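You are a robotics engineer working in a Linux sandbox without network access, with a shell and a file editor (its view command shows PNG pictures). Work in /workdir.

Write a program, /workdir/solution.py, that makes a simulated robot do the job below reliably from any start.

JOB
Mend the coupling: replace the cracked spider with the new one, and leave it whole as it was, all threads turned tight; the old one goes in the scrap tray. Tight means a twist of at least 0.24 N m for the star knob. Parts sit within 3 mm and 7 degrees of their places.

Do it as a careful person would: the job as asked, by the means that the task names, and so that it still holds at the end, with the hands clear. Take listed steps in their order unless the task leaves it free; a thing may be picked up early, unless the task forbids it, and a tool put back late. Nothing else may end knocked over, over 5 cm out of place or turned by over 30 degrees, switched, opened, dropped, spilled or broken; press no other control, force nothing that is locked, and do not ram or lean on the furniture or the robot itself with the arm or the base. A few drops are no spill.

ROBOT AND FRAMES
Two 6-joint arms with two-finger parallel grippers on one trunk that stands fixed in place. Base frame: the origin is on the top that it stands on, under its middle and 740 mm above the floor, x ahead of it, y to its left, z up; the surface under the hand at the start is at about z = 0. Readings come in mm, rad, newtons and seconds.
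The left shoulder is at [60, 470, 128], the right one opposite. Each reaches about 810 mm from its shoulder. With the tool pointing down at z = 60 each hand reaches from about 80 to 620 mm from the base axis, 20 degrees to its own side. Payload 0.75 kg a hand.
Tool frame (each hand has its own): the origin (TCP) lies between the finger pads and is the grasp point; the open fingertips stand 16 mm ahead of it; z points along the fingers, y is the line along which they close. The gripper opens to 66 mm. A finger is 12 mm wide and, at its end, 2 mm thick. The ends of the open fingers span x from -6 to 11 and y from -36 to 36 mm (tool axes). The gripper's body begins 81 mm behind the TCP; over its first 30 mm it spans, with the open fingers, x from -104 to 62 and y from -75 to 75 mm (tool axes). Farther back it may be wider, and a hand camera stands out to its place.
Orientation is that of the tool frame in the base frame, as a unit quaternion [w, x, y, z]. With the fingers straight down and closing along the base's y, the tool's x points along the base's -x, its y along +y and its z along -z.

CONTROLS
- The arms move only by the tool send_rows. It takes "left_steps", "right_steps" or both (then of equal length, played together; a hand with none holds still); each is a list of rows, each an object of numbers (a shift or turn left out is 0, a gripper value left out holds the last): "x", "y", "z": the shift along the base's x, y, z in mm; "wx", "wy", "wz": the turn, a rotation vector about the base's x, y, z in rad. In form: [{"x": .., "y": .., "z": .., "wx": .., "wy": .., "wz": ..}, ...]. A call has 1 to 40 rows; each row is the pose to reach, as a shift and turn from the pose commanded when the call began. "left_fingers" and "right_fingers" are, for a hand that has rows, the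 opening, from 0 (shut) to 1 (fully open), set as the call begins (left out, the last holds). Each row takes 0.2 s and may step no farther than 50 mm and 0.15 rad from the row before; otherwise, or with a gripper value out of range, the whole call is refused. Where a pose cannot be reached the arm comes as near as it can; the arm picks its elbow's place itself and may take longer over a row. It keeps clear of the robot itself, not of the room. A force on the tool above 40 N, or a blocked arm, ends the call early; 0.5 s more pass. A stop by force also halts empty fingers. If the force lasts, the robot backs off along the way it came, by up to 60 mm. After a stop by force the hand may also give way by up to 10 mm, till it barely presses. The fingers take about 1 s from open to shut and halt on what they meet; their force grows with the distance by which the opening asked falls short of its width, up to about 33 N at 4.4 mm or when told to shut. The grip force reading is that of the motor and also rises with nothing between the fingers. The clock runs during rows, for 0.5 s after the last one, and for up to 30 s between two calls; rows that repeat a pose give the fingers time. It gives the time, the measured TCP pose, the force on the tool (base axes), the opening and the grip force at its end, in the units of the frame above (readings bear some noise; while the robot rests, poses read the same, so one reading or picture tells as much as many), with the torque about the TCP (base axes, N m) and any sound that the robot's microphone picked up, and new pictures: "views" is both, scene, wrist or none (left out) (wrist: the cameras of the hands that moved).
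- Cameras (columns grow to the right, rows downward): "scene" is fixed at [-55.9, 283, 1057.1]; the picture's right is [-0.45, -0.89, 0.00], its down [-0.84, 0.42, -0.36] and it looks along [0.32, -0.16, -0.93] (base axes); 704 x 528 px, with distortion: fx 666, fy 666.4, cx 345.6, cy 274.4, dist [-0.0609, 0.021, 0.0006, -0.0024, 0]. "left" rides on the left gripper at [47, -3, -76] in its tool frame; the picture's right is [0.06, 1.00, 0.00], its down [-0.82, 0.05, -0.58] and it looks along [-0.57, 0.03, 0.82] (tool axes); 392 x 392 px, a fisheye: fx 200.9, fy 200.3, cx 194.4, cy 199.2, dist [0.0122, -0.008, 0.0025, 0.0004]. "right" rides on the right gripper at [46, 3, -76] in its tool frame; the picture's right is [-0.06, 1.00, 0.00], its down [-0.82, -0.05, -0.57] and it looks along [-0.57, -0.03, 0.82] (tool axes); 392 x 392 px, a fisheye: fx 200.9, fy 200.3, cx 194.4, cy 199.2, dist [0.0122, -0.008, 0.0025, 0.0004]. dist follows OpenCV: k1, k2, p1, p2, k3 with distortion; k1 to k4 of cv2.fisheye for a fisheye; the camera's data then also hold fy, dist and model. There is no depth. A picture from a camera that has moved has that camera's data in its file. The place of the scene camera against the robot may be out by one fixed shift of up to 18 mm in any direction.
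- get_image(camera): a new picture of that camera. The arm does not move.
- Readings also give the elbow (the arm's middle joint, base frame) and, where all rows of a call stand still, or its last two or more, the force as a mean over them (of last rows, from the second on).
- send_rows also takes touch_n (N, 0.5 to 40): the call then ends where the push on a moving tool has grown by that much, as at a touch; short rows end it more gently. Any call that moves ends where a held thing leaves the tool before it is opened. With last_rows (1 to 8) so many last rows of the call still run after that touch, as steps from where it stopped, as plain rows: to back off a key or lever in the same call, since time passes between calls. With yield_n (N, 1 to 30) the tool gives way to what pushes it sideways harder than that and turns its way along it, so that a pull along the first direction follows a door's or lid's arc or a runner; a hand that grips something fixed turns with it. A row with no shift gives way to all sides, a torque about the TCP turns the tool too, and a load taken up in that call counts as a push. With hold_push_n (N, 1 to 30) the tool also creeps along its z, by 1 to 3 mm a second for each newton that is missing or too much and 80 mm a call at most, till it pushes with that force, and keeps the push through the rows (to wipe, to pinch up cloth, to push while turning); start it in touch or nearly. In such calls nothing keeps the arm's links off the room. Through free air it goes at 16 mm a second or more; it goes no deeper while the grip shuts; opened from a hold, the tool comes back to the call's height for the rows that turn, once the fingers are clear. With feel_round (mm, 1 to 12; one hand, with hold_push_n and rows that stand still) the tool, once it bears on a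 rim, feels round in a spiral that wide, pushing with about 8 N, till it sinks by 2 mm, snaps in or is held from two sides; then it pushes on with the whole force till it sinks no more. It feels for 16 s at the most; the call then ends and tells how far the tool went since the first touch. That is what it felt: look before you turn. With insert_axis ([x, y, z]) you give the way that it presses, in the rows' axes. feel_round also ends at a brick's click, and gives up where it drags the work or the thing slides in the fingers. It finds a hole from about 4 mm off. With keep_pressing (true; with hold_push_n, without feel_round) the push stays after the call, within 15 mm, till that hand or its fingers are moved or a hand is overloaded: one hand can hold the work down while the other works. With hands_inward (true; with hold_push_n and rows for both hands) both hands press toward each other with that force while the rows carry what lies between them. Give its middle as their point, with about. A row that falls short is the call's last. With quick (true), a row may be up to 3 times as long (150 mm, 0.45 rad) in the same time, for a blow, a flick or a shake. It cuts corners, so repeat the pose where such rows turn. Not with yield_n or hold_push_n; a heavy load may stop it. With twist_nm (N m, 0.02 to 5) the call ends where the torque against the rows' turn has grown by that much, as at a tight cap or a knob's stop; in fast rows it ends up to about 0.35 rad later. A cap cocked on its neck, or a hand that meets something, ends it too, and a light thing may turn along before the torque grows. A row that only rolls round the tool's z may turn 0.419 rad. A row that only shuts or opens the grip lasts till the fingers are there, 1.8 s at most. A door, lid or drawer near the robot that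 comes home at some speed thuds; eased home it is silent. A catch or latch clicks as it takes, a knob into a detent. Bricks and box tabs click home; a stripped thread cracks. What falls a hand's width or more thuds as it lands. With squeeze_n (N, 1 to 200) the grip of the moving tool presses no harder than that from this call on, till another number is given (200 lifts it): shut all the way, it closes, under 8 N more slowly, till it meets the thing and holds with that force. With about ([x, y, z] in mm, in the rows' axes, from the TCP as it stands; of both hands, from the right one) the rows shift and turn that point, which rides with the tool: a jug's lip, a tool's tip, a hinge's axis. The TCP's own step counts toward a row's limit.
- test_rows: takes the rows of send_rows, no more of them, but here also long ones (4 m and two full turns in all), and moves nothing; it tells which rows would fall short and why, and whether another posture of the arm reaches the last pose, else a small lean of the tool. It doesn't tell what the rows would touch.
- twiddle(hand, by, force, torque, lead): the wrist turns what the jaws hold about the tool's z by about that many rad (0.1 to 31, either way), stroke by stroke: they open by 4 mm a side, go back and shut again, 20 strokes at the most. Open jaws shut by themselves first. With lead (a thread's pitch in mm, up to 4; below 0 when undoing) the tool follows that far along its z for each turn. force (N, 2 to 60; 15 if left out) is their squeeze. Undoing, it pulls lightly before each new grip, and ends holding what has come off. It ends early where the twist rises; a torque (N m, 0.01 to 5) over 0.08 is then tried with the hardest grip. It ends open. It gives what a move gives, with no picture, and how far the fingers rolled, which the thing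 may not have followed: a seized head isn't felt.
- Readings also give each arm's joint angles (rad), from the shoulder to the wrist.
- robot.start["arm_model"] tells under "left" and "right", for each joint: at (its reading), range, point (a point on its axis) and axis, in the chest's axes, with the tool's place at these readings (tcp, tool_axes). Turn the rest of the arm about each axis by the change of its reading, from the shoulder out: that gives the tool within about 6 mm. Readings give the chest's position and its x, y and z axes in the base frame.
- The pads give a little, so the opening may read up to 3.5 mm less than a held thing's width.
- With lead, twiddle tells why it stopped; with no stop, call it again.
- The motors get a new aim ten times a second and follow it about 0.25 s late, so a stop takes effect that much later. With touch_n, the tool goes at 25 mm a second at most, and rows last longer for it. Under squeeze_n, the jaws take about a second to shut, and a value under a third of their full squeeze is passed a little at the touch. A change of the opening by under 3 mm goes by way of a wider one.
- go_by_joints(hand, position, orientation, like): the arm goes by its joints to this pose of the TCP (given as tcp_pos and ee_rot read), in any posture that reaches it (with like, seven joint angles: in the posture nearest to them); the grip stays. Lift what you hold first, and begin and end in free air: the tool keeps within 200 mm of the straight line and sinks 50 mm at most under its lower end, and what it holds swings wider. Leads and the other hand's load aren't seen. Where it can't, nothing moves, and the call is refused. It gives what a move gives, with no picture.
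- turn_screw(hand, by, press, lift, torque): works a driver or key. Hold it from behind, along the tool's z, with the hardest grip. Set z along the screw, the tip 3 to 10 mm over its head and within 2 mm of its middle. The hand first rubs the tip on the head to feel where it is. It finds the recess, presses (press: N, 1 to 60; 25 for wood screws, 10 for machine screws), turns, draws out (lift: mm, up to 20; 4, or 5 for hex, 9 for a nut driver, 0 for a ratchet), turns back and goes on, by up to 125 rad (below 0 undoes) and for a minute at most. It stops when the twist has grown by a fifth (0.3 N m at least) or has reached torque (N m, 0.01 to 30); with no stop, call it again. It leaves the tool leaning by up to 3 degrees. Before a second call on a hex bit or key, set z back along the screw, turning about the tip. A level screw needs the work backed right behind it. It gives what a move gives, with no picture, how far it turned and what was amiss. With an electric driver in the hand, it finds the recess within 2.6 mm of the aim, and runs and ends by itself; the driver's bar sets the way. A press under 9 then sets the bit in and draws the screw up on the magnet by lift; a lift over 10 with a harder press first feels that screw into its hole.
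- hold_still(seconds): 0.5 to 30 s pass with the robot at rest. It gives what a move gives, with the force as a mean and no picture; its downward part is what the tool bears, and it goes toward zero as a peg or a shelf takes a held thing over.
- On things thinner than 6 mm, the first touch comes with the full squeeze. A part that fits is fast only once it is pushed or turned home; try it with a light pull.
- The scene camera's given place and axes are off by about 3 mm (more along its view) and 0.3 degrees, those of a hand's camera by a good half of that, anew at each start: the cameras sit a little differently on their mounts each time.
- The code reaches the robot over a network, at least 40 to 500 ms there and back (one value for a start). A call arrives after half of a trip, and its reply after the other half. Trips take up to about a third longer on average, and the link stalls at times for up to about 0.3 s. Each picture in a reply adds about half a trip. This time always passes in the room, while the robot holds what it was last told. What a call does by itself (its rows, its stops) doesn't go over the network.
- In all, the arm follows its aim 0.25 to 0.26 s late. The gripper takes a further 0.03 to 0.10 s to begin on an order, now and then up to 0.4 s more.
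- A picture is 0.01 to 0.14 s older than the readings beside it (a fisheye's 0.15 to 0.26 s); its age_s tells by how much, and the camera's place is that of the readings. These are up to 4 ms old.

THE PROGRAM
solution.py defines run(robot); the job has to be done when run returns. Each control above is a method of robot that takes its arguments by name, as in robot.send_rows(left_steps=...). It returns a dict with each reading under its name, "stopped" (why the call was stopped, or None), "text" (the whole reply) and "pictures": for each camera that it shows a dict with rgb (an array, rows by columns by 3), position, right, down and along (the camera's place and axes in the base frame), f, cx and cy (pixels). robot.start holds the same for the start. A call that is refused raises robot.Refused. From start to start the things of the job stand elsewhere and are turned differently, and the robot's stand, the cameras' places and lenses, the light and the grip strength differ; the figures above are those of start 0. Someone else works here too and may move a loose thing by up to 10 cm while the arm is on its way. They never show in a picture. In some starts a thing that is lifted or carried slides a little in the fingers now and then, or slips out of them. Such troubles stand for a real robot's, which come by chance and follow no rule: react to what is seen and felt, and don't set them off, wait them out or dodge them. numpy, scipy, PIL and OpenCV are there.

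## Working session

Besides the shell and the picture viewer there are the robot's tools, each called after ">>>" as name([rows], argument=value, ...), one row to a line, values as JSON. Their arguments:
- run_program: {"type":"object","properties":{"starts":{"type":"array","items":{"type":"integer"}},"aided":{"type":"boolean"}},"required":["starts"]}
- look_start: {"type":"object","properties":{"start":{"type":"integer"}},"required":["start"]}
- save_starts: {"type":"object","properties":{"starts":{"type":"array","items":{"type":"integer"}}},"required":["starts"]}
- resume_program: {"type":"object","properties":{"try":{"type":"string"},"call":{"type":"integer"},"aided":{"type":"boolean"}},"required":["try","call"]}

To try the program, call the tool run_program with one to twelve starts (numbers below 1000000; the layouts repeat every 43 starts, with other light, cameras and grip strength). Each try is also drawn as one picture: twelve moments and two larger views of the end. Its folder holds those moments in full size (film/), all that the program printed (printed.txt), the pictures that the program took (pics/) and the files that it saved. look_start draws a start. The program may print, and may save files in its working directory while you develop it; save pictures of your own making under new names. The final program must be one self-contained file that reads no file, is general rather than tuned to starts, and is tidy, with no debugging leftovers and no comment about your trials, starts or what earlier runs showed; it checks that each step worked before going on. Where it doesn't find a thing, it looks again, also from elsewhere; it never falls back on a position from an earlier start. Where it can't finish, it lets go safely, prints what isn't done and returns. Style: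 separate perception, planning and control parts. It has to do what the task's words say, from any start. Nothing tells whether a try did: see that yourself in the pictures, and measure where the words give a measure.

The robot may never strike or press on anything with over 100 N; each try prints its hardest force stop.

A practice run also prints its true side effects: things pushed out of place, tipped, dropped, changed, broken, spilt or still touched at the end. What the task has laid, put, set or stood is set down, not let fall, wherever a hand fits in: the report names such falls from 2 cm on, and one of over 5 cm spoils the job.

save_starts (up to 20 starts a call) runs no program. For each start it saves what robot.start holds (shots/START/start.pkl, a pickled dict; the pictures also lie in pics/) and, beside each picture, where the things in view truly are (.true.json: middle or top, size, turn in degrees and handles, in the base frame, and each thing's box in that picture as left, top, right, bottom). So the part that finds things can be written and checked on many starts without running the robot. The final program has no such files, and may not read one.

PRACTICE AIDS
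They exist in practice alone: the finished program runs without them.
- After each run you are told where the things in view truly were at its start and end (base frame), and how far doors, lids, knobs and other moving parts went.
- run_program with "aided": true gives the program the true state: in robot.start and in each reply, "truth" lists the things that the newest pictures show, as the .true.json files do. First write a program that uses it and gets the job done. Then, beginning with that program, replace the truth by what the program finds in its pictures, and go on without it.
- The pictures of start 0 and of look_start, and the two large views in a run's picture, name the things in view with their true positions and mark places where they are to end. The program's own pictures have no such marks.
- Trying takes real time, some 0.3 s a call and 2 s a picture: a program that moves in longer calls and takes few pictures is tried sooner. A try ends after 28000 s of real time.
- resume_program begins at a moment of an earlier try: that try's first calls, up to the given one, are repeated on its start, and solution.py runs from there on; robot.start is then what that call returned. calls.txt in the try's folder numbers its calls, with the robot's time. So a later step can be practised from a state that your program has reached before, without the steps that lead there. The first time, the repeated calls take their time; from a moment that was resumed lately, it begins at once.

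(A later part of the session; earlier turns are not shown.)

```bash
cd /workdir; cat src/a_geometry.py src/b_parts.py
```

```text
import contextlib
import itertools
from dataclasses import dataclass, field
from functools import partial
from operator import itemgetter

import cv2
import numpy as np
from scipy import linalg, ndimage
from scipy.spatial.transform import Rotation

# ======================================================================================
# Geometry. Lengths are in mm and angles in rad; a pose is a 4 x 4 matrix.
# ======================================================================================

DEG = np.pi / 180
UP = np.array([0.0, 0.0, 1.0])


def pose(position=(0, 0, 0), rotation=None):
    T = np.eye(4)
    T[:3, 3] = position
    if rotation is not None:
        T[:3, :3] = rotation
    return T


def turn(vector):
    return Rotation.from_rotvec(vector).as_matrix()


def turn_vector(rotation):
    return Rotation.from_matrix(rotation).as_rotvec()


def upright(position, yaw=0.0):
    return pose(position, turn(UP * yaw))


def inverse(T):
    return pose(-T[:3, :3].T @ T[:3, 3], T[:3, :3].T)


def apply(T, points):
    return np.asarray(points, float) @ T[:3, :3].T + T[:3, 3]


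def shifted(T, shift):
    return pose(T[:3, 3] + shift, T[:3, :3])


def nudged(T, step):
    """T shifted by step[:3] and turned about its own origin by step[3:], in the outer frame's axes."""
    return pose(T[:3, 3] + step[:3], turn(step[3:6]) @ T[:3, :3])


def difference(T, reference):
    """The step that nudges reference into T."""
    return np.r_[T[:3, 3] - reference[:3, 3], turn_vector(T[:3, :3] @ reference[:3, :3].T)]


def yaw_of(T):
    return np.arctan2(T[1, 0] - T[0, 1], T[0, 0] + T[1, 1])


def tilt_of(T):
    return np.arccos(np.clip(T[2, 2], -1, 1))


def levelled(T, z):
    return upright([T[0, 3], T[1, 3], z], yaw_of(T))


def wrap(angle, period=2 * np.pi):
    return (angle + period / 2) % period - period / 2


def heading(angle):
    return np.array([np.cos(angle), np.sin(angle)])


def norm(vectors):
    return np.linalg.norm(vectors, axis=-1)


def unit(vectors):
    return vectors / np.maximum(norm(vectors), 1e-9)[..., None]


def circle(radius, centre=(0, 0), count=24):
    return heading(np.arange(count) * 2 * np.pi / count).T * radius + centre


def arc(radius, first, last, count, centre=(0, 0)):
    return heading(np.linspace(first, last, count)).T * radius + centre


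def rounded_box(length, width, radius, count=4):
    x, y = length / 2 - radius, width / 2 - radius
    corners = [(x, y), (-x, y), (-x, -y), (x, -y)]
    points = np.vstack([arc(radius, k * np.pi / 2, (k + 1) * np.pi / 2, count, c) for k, c in enumerate(corners)])
    return points[norm(points - np.roll(points, 1, 0)) > 1e-6]


def turned_2d(points, angle):
    return points @ turn(UP * angle)[:2, :2].T


class Prism:
    """An upright solid of one material: an anticlockwise outline, less its holes, from z0 to z1."""

    def __init__(self, material, outline, z0, z1, holes=(), trust=1.0):
        self.material, self.z0, self.z1, self.trust = material, z0, z1, trust
        loops = [np.asarray(outline, float)] + [np.asarray(hole, float)[::-1] for hole in holes]
        self.outline, self.holes = loops[0], holes
        self.start = np.vstack(loops)
        self.run = np.vstack([np.roll(loop, -1, 0) - loop for loop in loops])
        self.normal = unit(self.run[:, ::-1] * [1, -1])
        before = unit(np.vstack([loop - np.roll(loop, 1, 0) for loop in loops]))
        self.normal_before = before[:, ::-1] * [1, -1]
        self.centre = np.r_[(loops[0].min(0) + loops[0].max(0)) / 2, (z0 + z1) / 2]
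        self.radius = np.hypot(norm(loops[0] - self.centre[:2]).max(), (z1 - z0) / 2)

    def hit(self, eye, rays):
        """Distance along each unit ray to this solid, inf where it misses."""
        distance = np.full(len(rays), np.inf)
        offset = self.centre - eye
        near = np.flatnonzero(offset @ offset - (rays @ offset) ** 2 < self.radius ** 2)
        if len(near) == 0:
            return distance
        d, rel = rays[near], self.start - eye[:2]
        with np.errstate(divide="ignore", invalid="ignore"):
            cross = np.outer(d[:, 0], self.run[:, 1]) - np.outer(d[:, 1], self.run[:, 0])
            t = (rel[:, 0] * self.run[:, 1] - rel[:, 1] * self.run[:, 0]) / cross
            along = (np.outer(d[:, 1], rel[:, 0]) - np.outer(d[:, 0], rel[:, 1])) / cross
            crossing = (along >= 0) & (along < 1) & (t > 0)
            z = eye[2] + t * d[:, 2:]
            best = np.where(crossing & (z >= self.z0) & (z <= self.z1), t, np.inf).min(1)
            if not self.z0 <= eye[2] <= self.z1:
                cap = (np.clip(eye[2], self.z0, self.z1) - eye[2]) / d[:, 2]
                inside = (crossing & (t > cap[:, None])).sum(1) % 2 == 1
                best = np.where(inside & (cap > 0), np.minimum(best, cap), best)
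        distance[near] = best
        return distance

    def contour(self, eye, spacing):
        """Points and tangents along the edges at which the solid ends, as seen from eye."""
        rel = eye[:2] - self.start
        facing = (rel * self.normal).sum(1) > 0
        lengths = norm(self.run)
        ends = np.cumsum(lengths)
        marks = np.arange(spacing / 2, ends[-1], spacing)
        side = np.searchsorted(ends, marks)
        xy = self.start[side] + self.run[side] * (1 - (ends[side] - marks) / lengths[side])[:, None]
        tangent = np.c_[unit(self.run[side]), np.zeros(len(side))]
        points, tangents = [], []
        for z, cap_seen in ((self.z1, eye[2] > self.z1), (self.z0, eye[2] < self.z0)):
            keep = facing[side] != cap_seen
            points.append(np.c_[xy[keep], np.full(keep.sum(), z)])
            tangents.append(tangent[keep])
        heights = np.arange(self.z0 + spacing / 2, self.z1, spacing)
        for corner in self.start[facing != ((rel * self.normal_before).sum(1) > 0)]:
            points.append(np.c_[np.tile(corner, (len(heights), 1)), heights])
            tangents.append(np.tile(UP, (len(heights), 1)))
        return np.vstack(points), np.vstack(tangents)

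    def moved(self, T):
        """This solid at an upright pose."""
        outline, *holes = (turned_2d(loop, yaw_of(T)) + T[:2, 3] for loop in (self.outline, *self.holes))
        return Prism(self.material, outline, self.z0 + T[2, 3], self.z1 + T[2, 3], holes, self.trust)

    def corners(self):
        return np.vstack([np.c_[self.outline, np.full(len(self.outline), z)] for z in (self.z0, self.z1)])


FINGERS_DOWN = np.diag([-1.0, 1.0, -1.0])


def tool_pose(position, yaw, lean=0.0):
    """Fingers down, the camera looking toward `yaw`; `lean` swings the tips that way about the closing line."""
    return pose(position, turn(UP * yaw) @ turn([0, -lean, 0]) @ FINGERS_DOWN)


def tool_yaw(T):
    return np.arctan2(-T[0, 1], T[1, 1])


# ======================================================================================
# The parts. Each has its origin on its axis, at its foot; the fixture's x runs along the bridge.
# ======================================================================================

MAT, BLUE, ORANGE, STEEL, FACE, BLACK, HOLE, RED, BROWN, BRASS, MIRROR = range(11)
COLOURS = [(105, 128, 98), (85, 110, 140), (235, 140, 50), (150, 148, 140), (205, 203, 195), (50, 48, 48), (12, 11, 11),
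           (215, 50, 45), (170, 120, 65), (130, 105, 35), (80, 92, 75)]


def star_outline(lobe_at=13.4, lobe_radius=4.65, core=13.9):
    angles = np.arange(72) * 5 * DEG
    off = wrap(angles, 60 * DEG)
    chord = lobe_radius ** 2 - (lobe_at * np.sin(off)) ** 2
    radii = np.maximum(core, np.where(chord > 0, lobe_at * np.cos(off) + np.sqrt(np.abs(chord)), 0))
    return heading(angles).T * radii[:, None]


def spider_outline():
    leg = np.array([(10.2, -5.9), (11.5, -2.1), (27.5, -5.2), (28, 0), (27.5, 5.2), (11.5, 2.1)])
    return np.vstack([turned_2d(leg, (30 + 60 * k) * DEG) for k in range(6)])


def face(material, outline, z, holes=(), trust=1.0):
    return Prism(material, outline, z - 0.02, z + 0.02, holes, trust)


POST_X, STUD_TOP, PITCH = 75.0, 151.0, 1.25
POSTS = [np.array([x, 0.0]) for x in (-POST_X, POST_X)]
FIXTURE = ([Prism(BLUE, rounded_box(210.3, 119.6, 1.5, 2), 0.8, 7), Prism(BLUE, rounded_box(88, 74, 6), 7, 55, trust=0),
            Prism(STEEL, circle(25.8, count=36), 55, 75), Prism(STEEL, circle(25), 75, 89, trust=0)]
           + [Prism(FACE, circle(6.4, (x, y), 12), 7, 12.5) for x in (-90.8, 90.8) for y in (-45.4, 45.4)]
           + [solid for at in POSTS for solid in (
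               Prism(STEEL, circle(9.1, at), 7, 124.9, trust=0), face(FACE, circle(9.1, at), 125),
               Prism(STEEL, circle(3.95, at, 16), 125, STUD_TOP - 0.1, trust=0.5), face(FACE, circle(3.45, at, 16), STUD_TOP))])


@dataclass(eq=False)
class Kind:
    """A sort of loose part, and how the hand holds it."""
    solids: list
    colour: int
    symmetry: float       # the least turn that leaves it the same
    seat_height: float    # of its foot in the fixture
    entry: float          # how far above its seat it first meets the fixture
    grip_height: float    # of the TCP over its foot
    grip_width: float
    grip_yaws: np.ndarray
    play: float = 0.0     # the turn that its seat leaves it
    thread: float = 0.0   # how far above its seat its thread takes

    @property
    def height(self):
        return max(solid.z1 for solid in self.solids)

    @property
    def radius(self):
        return max(norm(solid.outline).max() for solid in self.solids)


KNOB = Kind([Prism(BLACK, star_outline(), 9.1, 21), Prism(BLACK, circle(7), 0, 9.1), face(HOLE, circle(4.7, count=16), 21.05)],
            BLACK, 60 * DEG, 137, 14, 24, 30.7, np.arange(6) * 60 * DEG, thread=7.5)
BRIDGE = Kind([Prism(ORANGE, rounded_box(186.1, 36.2, 18.09, 9), 0, 12, [circle(8.5)] + [circle(4.8, at, 16) for at in POSTS]),
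               face(BRASS, circle(12.6), 12.05, [circle(8.5)], trust=0)],
              ORANGE, 180 * DEG, 125, 26, 19, 35.5, np.arange(2) * 180 * DEG, 0.6 * DEG)
HUB = Kind([Prism(MIRROR, circle(26, count=36), 0, 32.6, trust=0), face(STEEL, circle(26, count=36), 32.75),
            Prism(STEEL, circle(7.3), 32.75, 70), face(STEEL, circle(6.7), 74)],
           STEEL, 120 * DEG, 77, 14, 37, 50.9, np.arange(12) * 30 * DEG, 2 * DEG)
OLD_SPIDER, NEW_SPIDER = (Kind([Prism(colour, spider_outline(), 1, 15)], colour, 60 * DEG, 75, 14, 20, 54.5, np.arange(6) * 60 * DEG, 2 * DEG)
                          for colour in (BROWN, RED))
TRAY_FLOOR = Prism(STEEL, rounded_box(124, 94, 7), 0, 4)
TRAY = Kind([Prism(STEEL, rounded_box(130, 100, 10), 0, 30, [TRAY_FLOOR.outline]), TRAY_FLOOR],
            STEEL, 180 * DEG, 0, 0, 0, 0, np.zeros(0))
```

```bash
cd /workdir; cat src/c_edges.py src/d_hand.py src/e_find.py
```

```text
# ======================================================================================
# Perception, part 1: cameras, and fitting the outline of a model to a picture.
# ======================================================================================

class View:
    """One picture with its lens. All that it measures is in the frame in which `pose` is given."""

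    def __init__(self, picture):
        self.rgb = np.asarray(picture["rgb"], np.float32)
        axes = np.c_[picture["right"], picture["down"], picture["along"]]
        self.pose = pose(picture["position"], Rotation.from_matrix(axes).as_matrix())
        self.focal = np.array([picture["f"], picture.get("fy", picture["f"])])
        self.middle = np.array([picture["cx"], picture["cy"]])
        self.fisheye = picture.get("model") == "fisheye"
        self.dist = np.array(picture.get("dist", np.zeros(5)), float)
        self.open = np.ones(self.rgb.shape[:2], bool)
        self.open[:3] = self.open[-3:] = self.open[:, :3] = self.open[:, -3:] = False
        if self.fisheye:
            rows, columns = np.indices(self.open.shape)
            self.open &= np.hypot(columns - self.middle[0], rows - self.middle[1]) < 1.03 * self.focal[0]

    @property
    def eye(self):
        return self.pose[:3, 3]

    def project(self, points):
        p = apply(inverse(self.pose), np.atleast_2d(points))
        k = self.dist
        if self.fisheye:
            r = np.maximum(norm(p[:, :2]), 1e-9)
            a = np.minimum(np.arctan2(r, p[:, 2]), 1.5)
            xy = p[:, :2] * (a * np.polyval([k[3], k[2], k[1], k[0], 1], a * a) / r)[:, None]
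        else:
            xy = np.clip(p[:, :2] / np.maximum(p[:, 2:], 1e-3), -2, 2)
            r2, (x, y) = (xy ** 2).sum(1), xy.T
            xy = xy * np.polyval([k[4], k[1], k[0], 1], r2)[:, None] + np.c_[
                2 * k[2] * x * y + k[3] * (r2 + 2 * x * x), k[2] * (r2 + 2 * y * y) + 2 * k[3] * x * y]
        return xy * self.focal + self.middle

    def rays(self, pixels):
        flat = ((np.atleast_2d(pixels) - self.middle) / self.focal).astype(float)
        if self.fisheye:
            r = np.maximum(norm(flat), 1e-9)
            a = np.minimum(r, 1.5)
            for _ in range(3):
                a = np.minimum(r / np.polyval([*self.dist[3::-1], 1], a * a), 1.5)
            d = np.c_[flat * (np.sin(a) / r)[:, None], np.cos(a)]
        else:
            d = unit(np.c_[cv2.undistortPoints(flat[:, None], np.eye(3), self.dist)[:, 0], np.ones(len(flat))])
        return d @ self.pose[:3, :3].T

    def on_level(self, pixels, z):
        d = self.rays(pixels)
        return self.eye + d * ((z - self.eye[2]) / np.minimum(d[:, 2], -1e-3))[:, None]

    def picks(self, mask, pixels):
        column, row = np.clip(np.rint(pixels), 0, np.array(mask.shape[::-1]) - 1).astype(int).T
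        return mask[row, column]

    def sees(self, pixels):
        return self.picks(self.open, pixels)

    def colours(self, pixels):
        grid = np.asarray(pixels, np.float32)
        flat = grid.reshape(-1, 2)
        padded = np.resize(flat, (-(-max(len(flat), 1) // 256) * 256, 2)).reshape(-1, 256, 2)
        found = cv2.remap(self.rgb, padded, None, cv2.INTER_LINEAR, borderMode=cv2.BORDER_REPLICATE)
        return found.reshape(-1, 3)[:len(flat)].reshape(grid.shape[:-1] + (3,))

    def hide(self, points, margin=2):
        """Take the convex hull of these points out of what the picture is trusted to show."""
        hull = cv2.convexHull(np.rint(self.project(points)).astype(np.int32))
        covered = cv2.fillConvexPoly(np.zeros(self.open.shape, np.uint8), hull, 1)
        self.open &= cv2.dilate(covered, np.ones((2 * margin + 1,) * 2, np.uint8)) == 0


def tones(rgb):
    """Redness, blueness and lightness as logarithms: differences of these do not depend on the light."""
    r, g, b = np.moveaxis(np.log(np.asarray(rgb, np.float32) + 10), -1, 0)
    return np.stack([r - g, b - g, (r + g + b) / 3], -1)


@dataclass(eq=False)
class Body:
    solids: list
    pose: np.ndarray = field(default_factory=lambda: np.eye(4))

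    def corners(self):
        return apply(self.pose, np.vstack([solid.corners() for solid in self.solids]))


def cast(eye, rays, bodies):
    """Distance to, and material of, the first body on each ray. Behind them all lies the mat."""
    distance, material = np.full(len(rays), np.inf), np.full(len(rays), MAT)
    for body in bodies:
        local_eye, local_rays = apply(inverse(body.pose), eye), rays @ body.pose[:3, :3]
        for solid in body.solids:
            t = solid.hit(local_eye, local_rays)
            material[t < distance] = solid.material
            distance = np.minimum(distance, t)
    return distance, material


@dataclass
class Outline:
    """The visible edges of a body: points and tangents in its frame, and the colour step across each."""
    points: np.ndarray
    tangents: np.ndarray
    steps: np.ndarray
    trust: np.ndarray

    def in_picture(self, view, body_pose):
        pixels = view.project(apply(body_pose, self.points))
        along = unit(view.project(apply(body_pose, self.points + 0.1 * self.tangents)) - pixels)
        return pixels, along[:, ::-1] * [1, -1]


def outline_of(view, body, others=(), spacing=3.0):
    """Edges of the body that the view shows against another material, `spacing` pixels apart."""
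    eye = apply(inverse(body.pose), view.eye)
    pieces = [solid.contour(eye, max(0.8, spacing * norm(solid.centre - eye) / view.focal[0])) for solid in body.solids]
    points, tangents = (np.vstack(column) for column in zip(*pieces))
    trust = np.concatenate([np.full(len(p), solid.trust) for solid, (p, _) in zip(body.solids, pieces)])
    pixels, across = Outline(points, tangents, None, None).in_picture(view, body.pose)
    keep = np.flatnonzero(view.sees(pixels + 2 * across) & view.sees(pixels - 2 * across) & (trust > 0))
    reach = apply(body.pose, points[keep]) - view.eye
    rays = np.vstack([unit(reach)] + [view.rays(pixels[keep] + k * across[keep]) for k in (-1.2, 1.2)])
    distance, material = (a.reshape(3, -1) for a in cast(view.eye, rays, [body, *others]))
    good = (distance[0] > norm(reach) - 1.0) & (material[1] != material[2])
    steps = TONES[material[2]] - TONES[material[1]]
    steps[:, 2] *= np.select([(material[1:] == m).any(0) for m in (BLACK, MIRROR, STEEL)], [0.9, 0.6, 0.08], 0.3)
    keep = keep[good]
    return Outline(points[keep], tangents[keep], unit(steps[good]), trust[keep])


def find_edges(view, pixels, across, steps, reach):
    """Search across each model edge for its colour step. Returns the offsets in pixels and their weights."""
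    offsets = np.arange(-reach - 2.5, reach + 2.6, 0.5)
    line = pixels[:, None] + across[:, None] * offsets[:, None]
    beside = across[:, None, ::-1] * [0.8, -0.8]
    rgb = (view.colours(line) + view.colours(line + beside) + view.colours(line - beside)) / 3
    level = (tones(rgb) * steps[:, None]).sum(-1)
    score = (level[:, 8:] + level[:, 6:-2] - level[:, 2:-6] - level[:, :-8]) / 2
    peak = (score[:, 1:-1] >= score[:, :-2]) & (score[:, 1:-1] > score[:, 2:])
    liking = np.where(peak, score[:, 1:-1], 0) * np.exp(-0.5 * (offsets[5:-5] / reach) ** 2)
    rows, best = np.arange(len(pixels)), liking.argmax(1)
    strength = np.where(liking[rows, best] > 0, score[rows, best + 1], 0)
    window = rgb[rows[:, None], best[:, None] + np.arange(11)]
    jump = window[:, 9] - window[:, 1]
    slope = np.maximum((np.diff(window, axis=1) * jump[:, None]).sum(-1), 0) ** 2 + 1e-9
    offset = offsets[5:-5][best] + slope @ (np.arange(10) - 4.5) / slope.sum(1) / 2
    weight = np.clip((strength - 0.03) / 0.12, 0, 1) * view.sees(pixels + across * offset[:, None])
    return offset, weight


def best_shift(view, outline, body_pose, reach):
    """The shift of the whole outline in the picture, up to `reach` pixels, that meets most of its edges."""
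    pixels, across = outline.in_picture(view, body_pose)
    grid = np.arange(-reach, reach + 0.1, 1.5)
    shifts = np.stack(np.meshgrid(grid, grid), -1).reshape(-1, 2)
    pick = slice(None, None, 1 + len(pixels) // 250)
    spots, step = pixels[pick, None] + shifts, 2.5 * across[pick, None]
    change = ((tones(view.colours(spots + step)) - tones(view.colours(spots - step))) * outline.steps[pick, None]).sum(-1)
    return shifts[np.clip(change, -0.05, 0.3).sum(0).argmax()]


@dataclass
class Fit:
    pose: np.ndarray
    count: int = 0
    support: float = 0.0
    information: np.ndarray = field(default_factory=lambda: np.zeros((6, 6)))


def pixel_jacobian(view, points, pivot):
    """How the points' pixels move with a shift, and a turn about the pivot, of their body: n x 2 x 6."""
    base = view.project(points)
    by_shift = np.stack([(view.project(points + 0.01 * axis) - base) / 0.01 for axis in np.eye(3)], -1)
    return np.concatenate([by_shift, np.cross((points - pivot)[:, None], by_shift)], -1)


def fit_body(view, body, spread, others=(), reaches=(6, 4, 3, 2, 2), search=0, pivot=None):
    """Move the body onto the picture's edges. `spread` (six sigmas or a covariance) says how far it may be
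    nudged about the pivot, which is its own origin unless given."""
    prior = np.linalg.inv(np.diag(np.square(spread)) if np.ndim(spread) == 1 else spread)
    start = anchor = pose(body.pose[:3, 3] if pivot is None else pivot)
    T, result = body.pose, Fit(body.pose)
    for stage, reach in enumerate(((0,) if search else ()) + tuple(reaches)):
        if stage < 2 or stage % 2 == 1:
            outline = outline_of(view, Body(body.solids, T), others)
        if len(outline.points) < 8:
            return Fit(T)
        pixels, across = outline.in_picture(view, T)
        if reach == 0:
            offset, weight = across @ best_shift(view, outline, T, search), np.ones(len(pixels))
        else:
            offset, weight = find_edges(view, pixels, across, outline.steps, reach)
        J = np.einsum("ni,nij->nj", across, pixel_jacobian(view, apply(T, outline.points), anchor[:3, 3]))
        step, pull = np.zeros(6), prior @ difference(anchor, start)
        for scale in np.geomspace(max(reach, 2) * 0.7, max(reach * 0.2, 0.5), 5) if reach else (50,):
            w = weight * outline.trust / (1 + ((offset - J @ step) / scale) ** 2) ** 2
            w = w / max(0.8, scale) ** 2 if reach else w / len(w)
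            information = (J.T * w) @ J
            step = np.linalg.solve(information + prior, (J.T * w) @ offset - pull)
        anchor = nudged(anchor, step)
        T = anchor @ inverse(start) @ body.pose
        met = (weight > 0.3) & (np.abs(offset - J @ step) < 1.0)
        result = Fit(T, int(met.sum()), float(met.mean()), information)
    return result


TONES = tones(COLOURS)


# ======================================================================================
# Perception, part 2: the hand in its own camera's picture.
# ======================================================================================

# One finger in the tool frame, y counted from half the opening: two silhouette lines and two blocks that hold it.
FINGER_LINES = [np.array([(5.5, -0.1, 16.4), (-1.8, 0.05, 15.6)]),
                np.array([(-2.5, 0.2, 13.3), (-7.6, 1.7, -0.7), (-13.0, 3.1, -15.8), (-18.5, 4.7, -30.4)]),
                np.array([(8.9, 3.7, 12.7), (10.7, 6.9, 4.4), (12.8, 12.2, -6.9), (14.4, 16.2, -15.3)])]
FINGER_BLOCKS = [np.array([(7.3, 0, 16.3), (-2.4, 0, 16.3), (7.5, 2, 16), (18, 23, -31), (20, 4.5, -31),
                           (-18.5, 4.6, -30), (-28, 7, -52), (-28, 30, -52), (23, 29, -50)]),
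                 np.array(list(itertools.product((-30, 0, 16, 30.5), (5, 15, 26), (-50, -60, -72))))]


def finger_points(points, sign, width):
    return (points + [0, width / 2, 0]) * [1, sign, 1]


def hide_hand(view, tool, width):
    for sign, block in itertools.product((-1, 1), FINGER_BLOCKS):
        view.hide(apply(tool, finger_points(block, sign, width)))
    view.open[int(view.middle[1] + 0.7 * view.focal[1]):] = False


def finger_edges(view, sign, width):
    """Points along one finger's silhouette, their pixels, and the direction into the finger at each."""
    points, tangents, inward = [], [], []
    for corners, side in zip(FINGER_LINES, (1, 1, -1)):
        corners = finger_points(corners, sign, width)
        run = np.diff(corners, axis=0)
        points.append((corners[:-1, None] + run[:, None] * np.linspace(0.06, 0.94, 8)[:, None]).reshape(-1, 3))
        tangents.append(np.repeat(unit(run), 8, 0))
        inward += [side * sign] * 8 * len(run)
    pixels, across = Outline(np.vstack(points), np.vstack(tangents), None, None).in_picture(view, np.eye(4))
    return np.vstack(points), pixels, across * np.array(inward)[:, None]


def true_mount(shots, mount):
    """The camera's pose in the tool frame, corrected by pictures (view, opening) of the fingers against the mat."""
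    into_finger = unit(np.array([0.6, 0.8, -0.3]))

    def measure(shift):
        for (view, width), sign in itertools.product(shots, (-1, 1)):
            view.pose = shifted(mount, shift)
            points, pixels, across = finger_edges(view, sign, width)
            yield view, pixels, across, -np.einsum("ni,nij->nj", across, pixel_jacobian(view, points, np.zeros(3))[..., :3])

    shifts = np.array(list(itertools.product(np.arange(-5, 5.1, 0.5), np.arange(-5, 5.1, 0.5), np.arange(-5, 5.1, 2.5))))
    score, offsets = -0.01 * norm(shifts) ** 2, np.arange(-25, 25.1, 0.5)
    for view, pixels, across, J in measure(np.zeros(3)):
        level = tones(view.colours(pixels[:, None] + across[:, None] * offsets[:, None])) @ into_finger
        change = np.clip(np.roll(level, -3, 1) - np.roll(level, 3, 1), -0.1, 0.25)
        score += np.take_along_axis(change, np.clip(np.rint(2 * J @ shifts.T).astype(int) + 50, 4, 96), 1).sum(0)
    shift = shifts[score.argmax()]
    for _ in range(3):
        found = [(J, *find_edges(view, pixels, across, np.tile(into_finger, (len(J), 1)), 2))
                 for view, pixels, across, J in measure(shift)]
        J, offset, weight = (np.concatenate(column) for column in zip(*found))
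        weight = weight / (1 + offset ** 2) ** 2
        shift = shift + np.linalg.solve((J.T * weight) @ J + 0.3 * np.eye(3), (J.T * weight) @ offset - 0.3 * shift)
    return shifted(mount, shift)


# ======================================================================================
# Perception, part 3: finding things on the bench by their colour and shape.
# ======================================================================================

BENCH_LOW, BENCH_HIGH = np.array([-120.0, -560.0]), np.array([640.0, 560.0])


def bench_grid(cell):
    """The middles of the bench's cells, as an array of x by y by 2."""
    return np.stack(np.meshgrid(*(np.arange(a, b, cell) for a, b in zip(BENCH_LOW, BENCH_HIGH)), indexing="ij"), -1)


def colour_mask(view, material):
    """The pixels that may show this material, with the light's cast judged from the mat."""
    red, blue, light = np.moveaxis(tones(cv2.GaussianBlur(view.rgb, (0, 0), 0.7)), -1, 0)
    greenish = view.open & (red + blue < -0.24) & (np.abs(red - blue) < 0.45) & (light > 3.3)
    usual = [np.median(tone[greenish]) if greenish.sum() > 500 else known for tone, known in zip((red, blue, light), TONES[MAT])]
    warmth = red - blue - (usual[0] - usual[1]) + (TONES[MAT, 0] - TONES[MAT, 1])
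    green = -(red + blue) / 2
    mat = (green > -0.27 * (usual[0] + usual[1])) & (np.abs(warmth - 0.06) < 0.25)
    if material == MAT:
        return mat
    if material == RED:
        return (warmth > 0.45) & (green < -0.15)
    if material in (ORANGE, BROWN):
        return (warmth > (0.6 if material == ORANGE else 0.4)) & (green > -0.15)
    grey = ~mat & (warmth > -0.2) & (warmth < 0.35)
    return grey & (light < usual[2] - 0.25) if material == BLACK else grey & (light > usual[2] - 0.5)


def footprint(kind, yaw, cell, margin=0.0):
    """The part seen from above, as a square of cells."""
    half = int((kind.radius + 14) / cell)
    picture = np.zeros((2 * half + 1,) * 2, np.uint8)
    for solid in kind.solids:
        cv2.fillPoly(picture, [np.rint(turned_2d(solid.outline, yaw)[:, ::-1] / cell + half).astype(np.int32)], 1)
    return ndimage.distance_transform_edt(picture == 0) * cell <= margin


def likely_places(view, kind, foot=0.0, count=3):
    """Upright poses at which the picture has the part's colour inside its outline and not around it."""
    cell = 3.0
    grid = bench_grid(cell)
    points = np.c_[grid.reshape(-1, 2), np.full(grid[..., 0].size, foot + 0.75 * kind.solids[0].z1)]
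    pixels = view.project(points)
    seen = (view.sees(pixels) & (unit(points - view.eye)[:, 2] < -0.3)).reshape(grid.shape[:2])
    coloured = np.where(seen, view.picks(colour_mask(view, kind.colour), pixels).reshape(seen.shape), 0.3).astype(np.float32)
    yaws = np.arange(0, kind.symmetry - 1e-6, 10 * DEG) if kind is not HUB else [0.0]
    scores = []
    for yaw in yaws:
        inside, ring = footprint(kind, yaw, cell), footprint(kind, yaw, cell, 13) & ~footprint(kind, yaw, cell, 4)
        scores.append(cv2.filter2D(coloured, -1, (inside / inside.sum() - ring / ring.sum()).astype(np.float32)))
    score, best_yaw = np.max(scores, 0), np.argmax(scores, 0)
    places = []
    while len(places) < count and score.max() > 0.3:
        at = np.unravel_index(score.argmax(), score.shape)
        places.append((float(score[at]), upright([*grid[at], foot], yaws[best_yaw[at]])))
        score[norm(grid - grid[at]) < kind.radius] = 0
    return places
```

```bash
cd /workdir; cat src/f_bench.py src/g_plan.py
```

```text
# ======================================================================================
# Perception, part 4: what is known of the bench, and where the hands truly are.
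# ======================================================================================

SEATED, LOOSE, HELD, LOST = "seated", "loose", "held", "lost"
CELL, LEVEL, CEILING = 4.0, 10.0, 300.0


class Part(Body):
    def __init__(self, name, kind, at=(0, 0)):
        super().__init__(kind.solids)
        self.name, self.kind, self.at, self.state = name, kind, at, LOST

    @property
    def position(self):
        return self.pose[:3, 3]

    def seen_at(self, T):
        """Take up a measured pose, as the one of its like turns that is nearest to the last."""
        extra = yaw_of(T) - yaw_of(self.pose)
        self.pose = T @ upright((0, 0, 0), wrap(extra, self.kind.symmetry) - extra)


class Calibration:
    """Learns, from sights of the fixture, how far one arm's tool truly is from where it is read."""

    SPREAD = np.r_[[1.3 * DEG] * 6, [0.5 * DEG] * 12, 6, 6, 2, 1, 1, 1]
    LOCAL = np.array([0.6, 0.6, 0.8, 0.12 * DEG, 0.12 * DEG, 0.12 * DEG])
    NOISE = np.array([0.1, 0.1, 0.2, 0.05 * DEG, 0.05 * DEG, 0.05 * DEG])
    NEAR = np.array([0.2, 0.25, 0.3, 0.3, 0.4, 0.7, 12.0])   # in each joint's angle, and in sights gone by

    def __init__(self, kinematics):
        self.kinematics, self.sights = kinematics, 0
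        self.places, self.features = np.zeros((0, 7)), np.zeros((0, len(self.SPREAD)))
        self.errors, self.noises, self.gain = np.zeros(0), [], np.zeros((0, 0))

    def _features(self, joints):
        T, J = self.kinematics.forward(joints)
        shifts = np.vstack([np.c_[np.eye(3), T[:3, :3]], np.zeros((3, 6))])
        return np.c_[J, J * np.sin(joints), J * np.cos(joints), shifts] * self.SPREAD

    def _link(self, places, features):
        apart = (places[:, None] - self.places) / self.NEAR
        nearness = np.exp(-0.5 * np.sum(apart[..., :6] ** 2, -1) - np.abs(apart[..., 6]))
        return features @ self.features.T + np.kron(nearness, np.diag(self.LOCAL ** 2))

    def add(self, joints, error, information):
        self.sights += 1
        noise = 4 * np.linalg.inv(information + np.diag(1 / np.square([30, 30, 30, 0.3, 0.3, 0.3])))
        self.noises = self.noises[-49:] + [noise + np.diag(self.NOISE ** 2)]
        self.places = np.vstack([self.places[-49:], np.r_[joints, self.sights]])
        self.features = np.vstack([self.features[-49 * 6:], self._features(joints)])
        self.errors = np.r_[self.errors[-49 * 6:], error]
        self.gain = np.linalg.inv(self._link(self.places, self.features) + linalg.block_diag(*self.noises))

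    def predict(self, joints):
        """The tool's expected error, as a nudge, and the covariance of that."""
        features = self._features(joints)
        link = self._link(np.r_[joints, self.sights][None], features)
        weights = link @ self.gain
        return weights @ self.errors, features @ features.T + np.diag(self.LOCAL ** 2) - weights @ link.T

    def frame_effect(self, pivot):
        """What the errors gain where the fixture is thought to be shifted along x or y, or turned about the pivot."""
        tools = [self.kinematics.forward(place[:6])[0][:3, 3] for place in self.places]
        return np.vstack([np.zeros((0, 3))] + [np.c_[np.eye(6)[:, :2], np.r_[np.cross(UP, tool - pivot), UP]] for tool in tools])


def best_frame(fixture_pose, calibrations):
    """The fixture's pose that leaves the arms the likeliest errors. The calibrations are changed to suit."""
    effects = [calibration.frame_effect(fixture_pose[:3, 3]) for calibration in calibrations]
    information = np.diag([1e-3, 1e-3, 100]) + sum(H.T @ own.gain @ H for H, own in zip(effects, calibrations))
    x, y, yaw = change = -np.linalg.solve(information, sum(H.T @ own.gain @ own.errors for H, own in zip(effects, calibrations)))
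    for H, own in zip(effects, calibrations):
        own.errors = own.errors + H @ change
    return nudged(fixture_pose, np.array([x, y, 0, 0, 0, yaw]))


class Ground:
    """For each cell of the bench, a height above which pictures have shown it to be empty."""

    def __init__(self):
        self.grid = bench_grid(CELL)
        self.height = np.full(self.grid.shape[:2], CEILING)

    def carve(self, view):
        mat = cv2.erode(colour_mask(view, MAT).astype(np.uint8), np.ones((3, 3), np.uint8)).astype(bool) & view.open
        for z in (0.0, 20.0, 40.0, 70.0, 110.0, 160.0):
            cells = np.nonzero(self.height > z)
            points = np.c_[self.grid[cells], np.full(len(cells[0]), z)]
            empty = view.picks(mat, view.project(points)) & (unit(points - view.eye)[:, 2] < -0.45)
            self.height[cells] = np.where(empty, z, self.height[cells])

    def block(self, points, height=50.0):
        for point in points:
            near = norm(self.grid - point[:2]) < 15
            self.height[near] = np.maximum(self.height[near], height)


def assembly():
    """The solids of the whole coupling as it stands mended."""
    places = [(BRIDGE, (0, 0)), (HUB, (0, 0))] + [(KNOB, at) for at in POSTS]
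    return FIXTURE + [solid.moved(upright([*at, kind.seat_height])) for kind, at in places for solid in kind.solids]


def sight_fixture(views):
    """The fixture's pose, from all the views that show its bridge, or None."""
    found = []
    for view in views:
        for _, place in likely_places(view, BRIDGE, BRIDGE.seat_height, count=2):
            fit = fit_body(view, Body(assembly(), levelled(place, 0)), [25, 25, 12, 0.04, 0.04, 0.15],
                           reaches=(10, 8, 6, 4, 3, 2, 2), search=12)
            TRACE('fixture', fit.count, fit.support, fit.pose[:3, 3], yaw_of(fit.pose) / DEG)
            if fit.count > 100 and fit.support > 0.5:
                found.append(fit.pose)
    if not found:
        return None
    yaw = np.angle(sum(np.exp(2j * yaw_of(T)) for T in found)) / 2
    return upright([*np.median([T[:2, 3] for T in found], 0), 0], yaw % np.pi - np.pi)


class Bench:
    """The fixture, the parts and the free ground. The fixture's pose, once sighted, defines the frame."""

    def __init__(self):
        self.fixture, self.ground, self.whole = Body(FIXTURE), Ground(), True
        self.knobs = [Part(f"{side} star knob", KNOB, at) for side, at in zip(("left", "right"), POSTS)]
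        self.bridge, self.hub = Part("bridge", BRIDGE), Part("upper hub", HUB)
        self.old_spider, self.new_spider = Part("cracked spider", OLD_SPIDER), Part("new spider", NEW_SPIDER)
        self.tray = Part("scrap tray", TRAY)
        self.parts = [*self.knobs, self.bridge, self.hub, self.old_spider, self.new_spider, self.tray]

    def set_frame(self, fixture_pose):
        self.fixture.pose = fixture_pose
        for part in (*self.knobs, self.bridge, self.hub, self.old_spider):
            part.pose, part.state = self.seat(part), SEATED

    def seat(self, part):
        return self.fixture.pose @ pose([*part.at, part.kind.seat_height])

    def bodies(self, but=()):
        known = [self.fixture] + [part for part in self.parts if part.state != LOST]
        return [body for body in known if body not in but]

    def register(self, view, pivot, covariance):
        """Fit the fixture in a view whose pose is uncertain. Returns the move that puts the view right, and
        the fit, or None where too little of the fixture shows."""
        solids = assembly() if self.whole else FIXTURE
        others = [part for part in self.parts if part.state != LOST and not (self.whole and part.state == SEATED)]
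        unsure = np.sqrt(np.trace(covariance[:3, :3]) + 200 ** 2 * np.trace(covariance[3:, 3:]))
        options = dict(search=min(3 * unsure, 24), reaches=(8, 6, 4, 3, 2, 2)) if unsure > 3.5 else dict(reaches=(4, 3, 2, 2))
        fit = fit_body(view, Body(solids, self.fixture.pose), 4 * covariance, others, pivot=pivot, **options)
        TRACE('register', fit.count, fit.support, unsure, difference(self.fixture.pose @ inverse(fit.pose) @ pose(pivot), pose(pivot)) / [1, 1, 1, DEG, DEG, DEG])
        if fit.count < 60 or fit.support < 0.45:
            return None
        return self.fixture.pose @ inverse(fit.pose), fit

    def match(self, view, part, guess, spread, search=0, support=0.5):
        if part.kind is HUB:   # it looks the same however it is turned
            guess, spread = guess @ upright((0, 0, 0), yaw_of(part.pose) - yaw_of(guess)), [*spread[:5], 1e-4]
        reaches = (6, 4, 3, 2, 2) if search else (4, 3, 2, 2)
        fit = fit_body(view, Body(part.solids, guess), spread, self.bodies([part]), reaches, search)
        TRACE('match', part.name, fit.count, fit.support, fit.pose[:3, 3], yaw_of(fit.pose) / DEG, tilt_of(fit.pose) / DEG)
        return fit if fit.count >= 20 and fit.support >= support else None

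    def candidates(self, view, part):
        """Fits of a loose part, each with its merit, wherever the view shows its colour and shape."""
        taken = [other for other in self.parts if other is not part and other.state in (SEATED, LOOSE) and other.kind is part.kind]
        for score, place in likely_places(view, part.kind):
            if score > 0.45 and all(norm(place[:2, 3] - other.position[:2]) > 25 for other in taken):
                fit = self.match(view, part, place, [8, 8, 3, DEG, DEG, 15 * DEG], search=6)
                if fit:
                    yield score * fit.support * fit.count ** 0.3, fit

    def track(self, view, part):
        """Measure a part near where it was last seen or, if it is loose and fits poorly there, anywhere in the view."""
        fit = self.match(view, part, part.pose, [6, 6, 2, DEG, DEG, 10 * DEG], search=8, support=0.38)
        if part.state == LOOSE and (fit is None or fit.support < 0.72):
            better = [(merit, rival) for merit, rival in self.candidates(view, part)
                      if fit is None or rival.support > fit.support + 0.1 and rival.count > fit.count]
            fit = max(better, key=itemgetter(0), default=(0, fit))[1]
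        if fit:
            part.seen_at(fit.pose)
        return fit is not None

    def search(self, views, part):
        """Look for a part anywhere on the bench, and in its seat if it was lost there."""
        seat = self.seat(part)
        if part.kind is not TRAY and norm(part.position[:2] - seat[:2, 3]) < 30:
            for view, rise in itertools.product(views, (0, 0.5 * part.kind.entry, part.kind.entry)):
                fit = self.match(view, part, shifted(seat, UP * rise), [2, 2, 5, 0.1, 0.1, 0.2], search=6, support=0.6)
                if fit:
                    part.pose, part.state = fit.pose, SEATED
                    return True
        found = [candidate for view in views for candidate in self.candidates(view, part)]
        if found:
            part.seen_at(max(found, key=itemgetter(0))[1].pose)
            part.state = LOOSE
        return bool(found)

    def unexpected(self, view, kind, T):
        """Points under a part of this kind, at the pose T, at which the view shows something other than the bare mat."""
        cells = np.argwhere(footprint(kind, yaw_of(T), CELL, 8))
        points = np.c_[(cells - int((kind.radius + 14) / CELL)) * CELL + T[:2, 3], np.zeros(len(cells))]
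        pixels = view.project(points)
        bare = view.sees(pixels) & (cast(view.eye, unit(points - view.eye), self.bodies())[1] == MAT)
        odd = bare & ~view.picks(cv2.dilate(colour_mask(view, MAT).astype(np.uint8), np.ones((7, 7), np.uint8)) > 0, pixels)
        return points[odd] if odd.sum() > 8 else points[:0]


# ======================================================================================
# Planning: reach, clearance, grips, places to set things down and the ways between them.
# ======================================================================================

FULL_OPENING = 66.0
ROLL_LIMIT, BEND_LIMIT = 160 * DEG, 122 * DEG
HOVER = 45.0
LEANS = np.array([0, -12, 12, -20, 20, -28, 28, -35, 35]) * DEG


class Failure(Exception):
    """A step could not be done."""


class Kinematics:
    def __init__(self, model, chest):
        moving = [k for k, axis in enumerate(model["axis"]) if norm(np.array(axis)) > 0.5]
        self.moving, self.rest = moving, np.array(model["at"])[moving]
        self.points = apply(chest, np.array(model["point"])[moving])
        self.axes = unit(np.array(model["axis"])[moving]) @ chest[:3, :3].T
        self.tool = chest @ pose(model["tcp"], Rotation.from_matrix(np.array(model["tool_axes"]).T).as_matrix())
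        self.shoulder, elbow, wrist = self.points[[1, 2, 4]]
        self.upper_arm, self.forearm, self.hand_length = norm(np.diff([self.shoulder, elbow, wrist, self.tool[:3, 3]], axis=0))
        self.span = self.upper_arm + self.forearm

    def forward(self, joints):
        """The tool's pose and the Jacobian of its nudge."""
        T, points, axes = np.eye(4), [], []
        for point, axis, rotation in zip(self.points, self.axes, turn(self.axes * (joints - self.rest)[:, None])):
            points.append(apply(T, point))
            axes.append(T[:3, :3] @ axis)
            T = T @ pose(point - rotation @ point, rotation)
        T = T @ self.tool
        return T, np.vstack([np.cross(axes, T[:3, 3] - np.array(points)).T, np.array(axes).T])

    def solve(self, T, joints):
        """The joint angles for a pose, in the posture that `joints` is in."""
        joints, scale = joints.copy(), np.array([1, 1, 1, 200, 200, 200])
        for _ in range(40):
            now, J = self.forward(joints)
            miss, J = difference(T, now) * scale, J * scale[:, None]
            step = np.linalg.solve(J.T @ J + 4 * np.eye(6), J.T @ miss)
            joints += step * min(1, 0.4 / max(np.abs(step).max(), 1e-9))
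            if norm(miss) < 0.02:
                break
        return wrap(joints)

    def azimuth(self, position):
        return np.arctan2(position[..., 1] - self.shoulder[1], position[..., 0] - self.shoulder[0])

    def roll(self, T):
        """The wrist's turn from its middle position, for a tool that points down."""
        return wrap(np.arctan2(-T[..., 0, 1], T[..., 1, 1]) - self.azimuth(T[..., :3, 3]))

    def wrist(self, T, rise=0.0):
        """Where the wrist is, from the shoulder, with the tool at this pose raised by `rise`."""
        return T[..., :3, 3] + UP * rise - self.hand_length * T[..., :3, 2] - self.shoulder

    def wrist_angles(self, T, rise=0.0):
        """The wrist's bend and turn, for a tool that leans."""
        wrist = self.wrist(T, rise)
        length = norm(wrist)[..., None]
        cosine = (length ** 2 + self.forearm ** 2 - self.upper_arm ** 2) / (2 * length * self.forearm)
        slope = np.arcsin(wrist[..., 2:] / length) - np.arccos(np.clip(cosine, -1, 1))
        x, y, z = np.einsum("...i,...ij->j...", unit(wrist * [1, 1, 0]) * np.cos(slope) + UP * np.sin(slope), T[..., :3, :3])
        return np.arctan2(np.hypot(x, y), z), np.arctan2(-y, -x)

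    def spare_reach(self, T, rise=0.0):
        """How much farther the arm could stretch, or fold, at this pose raised by `rise`."""
        wrist = self.wrist(T, rise)
        return np.minimum(self.span - norm(wrist), norm(wrist[..., :2]) - 170)

    def within_reach(self, T):
        wrist = self.wrist(T)
        return shifted(T, -unit(wrist) * max(norm(wrist) - self.span + 1.5, 0))


def hand_points(opening):
    """Points, in the tool frame, on the fingers and on the gripper's body."""
    sections = [(16, -2.5, 7.5, 2), (0, -8, 11, 9), (-15, -13, 15, 16), (-31, -19, 20, 23), (-52, -29, 30, 30)]
    fingers = [(x, sign * (opening / 2 + y), z) for z, back, front, thick in sections
               for x in (back, front) for y in (0, thick) for sign in (-1, 1)]
    body = itertools.product(np.linspace(-104, 62, 10), np.linspace(-75, 75, 9), [-81])
    rim = itertools.product(np.linspace(-104, 62, 4), np.linspace(-75, 75, 4), [-150])
    return np.array([*fingers, *body, *rim])


def underside(kind):
    """Points, in the part's frame, that outline it from below."""
    return np.vstack([solid.contour(UP * -1e4, 8.0)[0] for solid in kind.solids if solid.z0 < 15])


def spread_out(poses, points):
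    """The points, given in a frame, at each of that frame's poses."""
    return np.einsum("...ij,nj->...ni", poses[..., :3, :3], points) + poses[..., None, :3, 3]


def grip_on(kind, yaw=0.0, lean=0.0):
    """The tool's pose in the frame of a part that it holds. A lean swings it about the ends of the pads."""
    return tool_pose((0, 0, kind.grip_height - 10 + 5 * abs(lean)), yaw, lean) @ pose((0, 0, -10))


def squared(part):
    """The part's pose without its tilt, about its middle."""
    half = part.kind.solids[0].z1 / 2
    return upright(apply(part.pose, UP * half) - UP * half, yaw_of(part.pose))


class Obstacles:
    """The heights of everything on the bench, but for some parts or solids. Pictures do not show the free room
    over a thing's foot: `slope` is how steeply unknown things are taken to rise from there."""

    def __init__(self, bench, but=(), slope=np.inf):
        self.height = bench.ground.height.astype(np.float32)
        known = [body for body in bench.bodies() if getattr(body, "state", SEATED) != HELD]
        for body in known:
            self.height[ndimage.binary_dilation(self._cover([cv2.convexHull(body.corners()[:, :2].astype(np.float32))[:, 0]]), iterations=3)] = 0
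        self.height[~ndimage.binary_opening(self.height > 0, np.ones((2, 2)))] = 0
        inward = np.maximum(ndimage.distance_transform_edt(self.height > 0), 1) * CELL
        self.height = np.minimum(self.height, 20 + slope * inward)
        for body, solid in ((body, solid) for body in known if body not in but for solid in body.solids if solid not in but):
            corners = apply(body.pose, solid.corners())
            loops = [apply(body.pose, np.c_[loop, np.full(len(loop), solid.z1)])[:, :2] for loop in (solid.outline, *solid.holes)]
            if tilt_of(body.pose) > 20 * DEG:
                loops = [cv2.convexHull(corners[:, :2].astype(np.float32))[:, 0]]
            self.height = np.maximum(self.height, self._cover(loops) * corners[:, 2].max())
        self.distance = np.array([cv2.distanceTransform((self.height <= max(z - 3, 0)).astype(np.uint8), cv2.DIST_L2, 5)
                                  for z in np.arange(0, CEILING + 2 * LEVEL, LEVEL)]).clip(0, 50) * CELL

    def _cover(self, loops):
        loops = [np.rint((loop - BENCH_LOW)[:, ::-1] / CELL * 16).astype(np.int32) for loop in loops]
        return cv2.fillPoly(np.zeros(self.height.shape, np.uint8), loops, 1, shift=4) > 0

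    def _cells(self, points):
        cells = np.clip(np.rint((points[..., :2] - BENCH_LOW) / CELL).astype(int), 0, np.array(self.height.shape) - 1)
        return cells[..., 0], cells[..., 1]

    def clearance(self, poses, points):
        """At each pose, the least level distance from any of the points to something as high as it."""
        points = spread_out(poses, points)
        level = np.clip(points[..., 2] // LEVEL, 0, len(self.distance) - 1).astype(int)
        return self.distance[(level, *self._cells(points))].min(-1)

    def rise_needed(self, poses, points, margin):
        """How far each pose must be raised for the points to pass over everything within the margin."""
        size = 2 * int(margin / CELL) + 1
        height = cv2.dilate(self.height.astype(np.float32), cv2.getStructuringElement(cv2.MORPH_ELLIPSE, (size, size)))
        points = spread_out(poses, points)
        return (height[self._cells(points)] + margin - points[..., 2]).max(-1)


def grip_costs(kinematics, obstacles, tools, opening):
    """How awkward each of these poses is for the open hand; inf where it cannot be taken."""
    clearance, spare = obstacles.clearance(tools, hand_points(opening)), kinematics.spare_reach(tools, HOVER + 15)
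    bend, roll = kinematics.wrist_angles(tools, HOVER + 15)
    roll = np.maximum(np.abs(roll), np.abs(kinematics.roll(tools)))
    cost = 6 * np.exp(-clearance / 7) + 4 * np.exp(-spare / 15) + 0.15 * roll ** 2
    return np.where((clearance > 0) & (spare > -6) & (roll < ROLL_LIMIT) & (bend < BEND_LIMIT), cost, np.inf)


def plan_grip(bench, kinematics, part, yaws, leans=(0,)):
    """The best of these grips on a part that stands on the bench: its cost, and the tool's pose in the part's frame."""
    grips = np.array([grip_on(part.kind, yaw, lean) for lean in leans for yaw in yaws])
    costs = np.min([grip_costs(kinematics, Obstacles(bench, [part], slope), squared(part) @ grips, open_for(part.kind)) + penalty
                    for slope, penalty in ((np.inf, 0), (2.0, 6))], 0) + 2 * np.repeat(np.abs(leans), len(yaws))
    return costs.min(), grips[costs.argmin()]


def open_for(kind):
    return min(kind.grip_width + 20, FULL_OPENING)


def plan_spot(bench, part, grip, giver, taker, other):
    """A free place at which the arm `giver`, holding the part by `grip`, can set it down and `taker` can pick
    it up again. Ground that the `other` arm reaches too is kept free for handing things over."""
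    kind, obstacles = part.kind, Obstacles(bench, [part])
    spots = np.array([pose([*xy, 0]) for xy in bench_grid(14.0).reshape(-1, 2) if xy[0] > 20])
    spots = spots[obstacles.clearance(spots, np.zeros((1, 3))) > min(kind.radius, 28) + 8]
    above = spots @ grip_on(kind)
    spots = spots[(giver.spare_reach(above, HOVER + 15) > 3) & (taker.spare_reach(above, HOVER + 15) > 3)]
    poses = (spots[:, None] @ np.array([upright((0, 0, 0), yaw) for yaw in np.arange(12) * 30 * DEG])).reshape(-1, 4, 4)
    if len(poses) == 0:
        return None
    room = obstacles.clearance(poses, underside(kind))
    tools = poses @ inverse(grip)
    cost = grip_costs(giver, obstacles, tools, open_for(kind)) + np.where(room > 8, 8 * np.exp(-room / 16), np.inf)
    cost += norm(poses[:, :2, 3] - bench.fixture.pose[:2, 3]) / 200
    if taker is giver:
        cost += 1.5 * np.clip(other.spare_reach(tools, HOVER) / 60 + 1, 0, 1)
    if taker is not giver or grip[2, 2] > -np.cos(8 * DEG):
        cost += np.min([grip_costs(taker, obstacles, poses @ grip_on(kind, yaw), open_for(kind)) for yaw in kind.grip_yaws], 0)
    TRACE('spot', part.name, cost.min(), poses[cost.argmin(), :2, 3], room[cost.argmin()], giver.roll(tools[cost.argmin()]) / DEG)
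    return poses[cost.argmin()] if np.isfinite(cost.min()) else None


def plan_drop(bench, part, grip, kinematics):
    """A place in the tray at which this arm can set the part down, or None."""
    obstacles = Obstacles(bench, [part, TRAY_FLOOR])
    poses = levelled(bench.tray.pose, TRAY_FLOOR.z1) @ np.array([upright((x, y, 0), yaw) for x in (-16, -8, 0, 8, 16) for y in (-6, 0, 6)
                                                         for yaw in np.arange(36) * 10 * DEG])
    room = obstacles.clearance(poses, underside(part.kind))
    cost = grip_costs(kinematics, obstacles, poses @ inverse(grip), FULL_OPENING) + 8 * np.exp(-room / 8)
    cost += norm(poses[:, :2, 3] - bench.tray.position[:2]) / 100
    TRACE('drop', cost.min(), poses[cost.argmin(), :2, 3], room[cost.argmin()])
    return poses[cost.argmin()] if np.isfinite(cost.min()) else None


def plan_route(kinematics, obstacles, start, goal, points, margin=14.0):
    """Poses from start to goal that keep the points clear of everything, and are no higher than they must be."""
    first, last = start[:3, 3], goal[:3, 3]
    rolls = kinematics.roll(start), kinematics.roll(goal)
    leans = [turn_vector(tool_pose(first, tool_yaw(T))[:3, :3].T @ T[:3, :3]) for T in (start, goal)]
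    detours = [np.r_[heading(angle) * length, 0] for length in (60, 130) for angle in np.arange(8) * 45 * DEG]
    best = np.inf, None
    for via in (first + last) / 2 + np.array([np.zeros(3), *detours * int(norm(last - first) > 60)]):
        length = norm(via - first) + norm(last - via)
        swing = abs(rolls[1] - rolls[0]) + abs(wrap(kinematics.azimuth(last) - kinematics.azimuth(first)))
        shares = np.linspace(0, 1, 2 + int(max(length / 20, swing / 0.12)))
        places = np.array([np.interp(shares, (0, 0.5, 1), column) for column in zip(first, via, last)]).T
        poses = np.array([tool_pose(place, kinematics.azimuth(place) + np.interp(share, (0, 1), rolls))
                          @ pose(rotation=turn(leans[0] * (1 - share) + leans[1] * share)) for place, share in zip(places, shares)])
        needed = ndimage.maximum_filter1d(places[:, 2] + np.maximum(obstacles.rise_needed(poses, points, margin), 0), 2)
        needed = np.minimum(np.maximum.accumulate(needed), np.maximum.accumulate(needed[::-1])[::-1])
        wrists = kinematics.wrist(poses)
        highest = places[:, 2] - wrists[:, 2] + np.sqrt(np.maximum((kinematics.span - 3) ** 2 - norm(wrists[:, :2]) ** 2, 0))
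        poses[:, 2, 3] = np.minimum(needed, np.maximum(highest, places[:, 2]))
        short = np.maximum(needed - poses[:, 2, 3], 0).mean() + np.maximum(-kinematics.spare_reach(poses), 0).max()
        short += 100 * max(kinematics.wrist_angles(poses)[0].max() - BEND_LIMIT, 0)
        cost = length + 1.5 * poses[:, 2, 3].max() + 200 * short
        if cost < best[0]:
            best = cost, poses, short
    TRACE('route', first, last, len(best[1]), best[1][:, 2, 3].max(), best[2])
    return [*best[1], goal]
```

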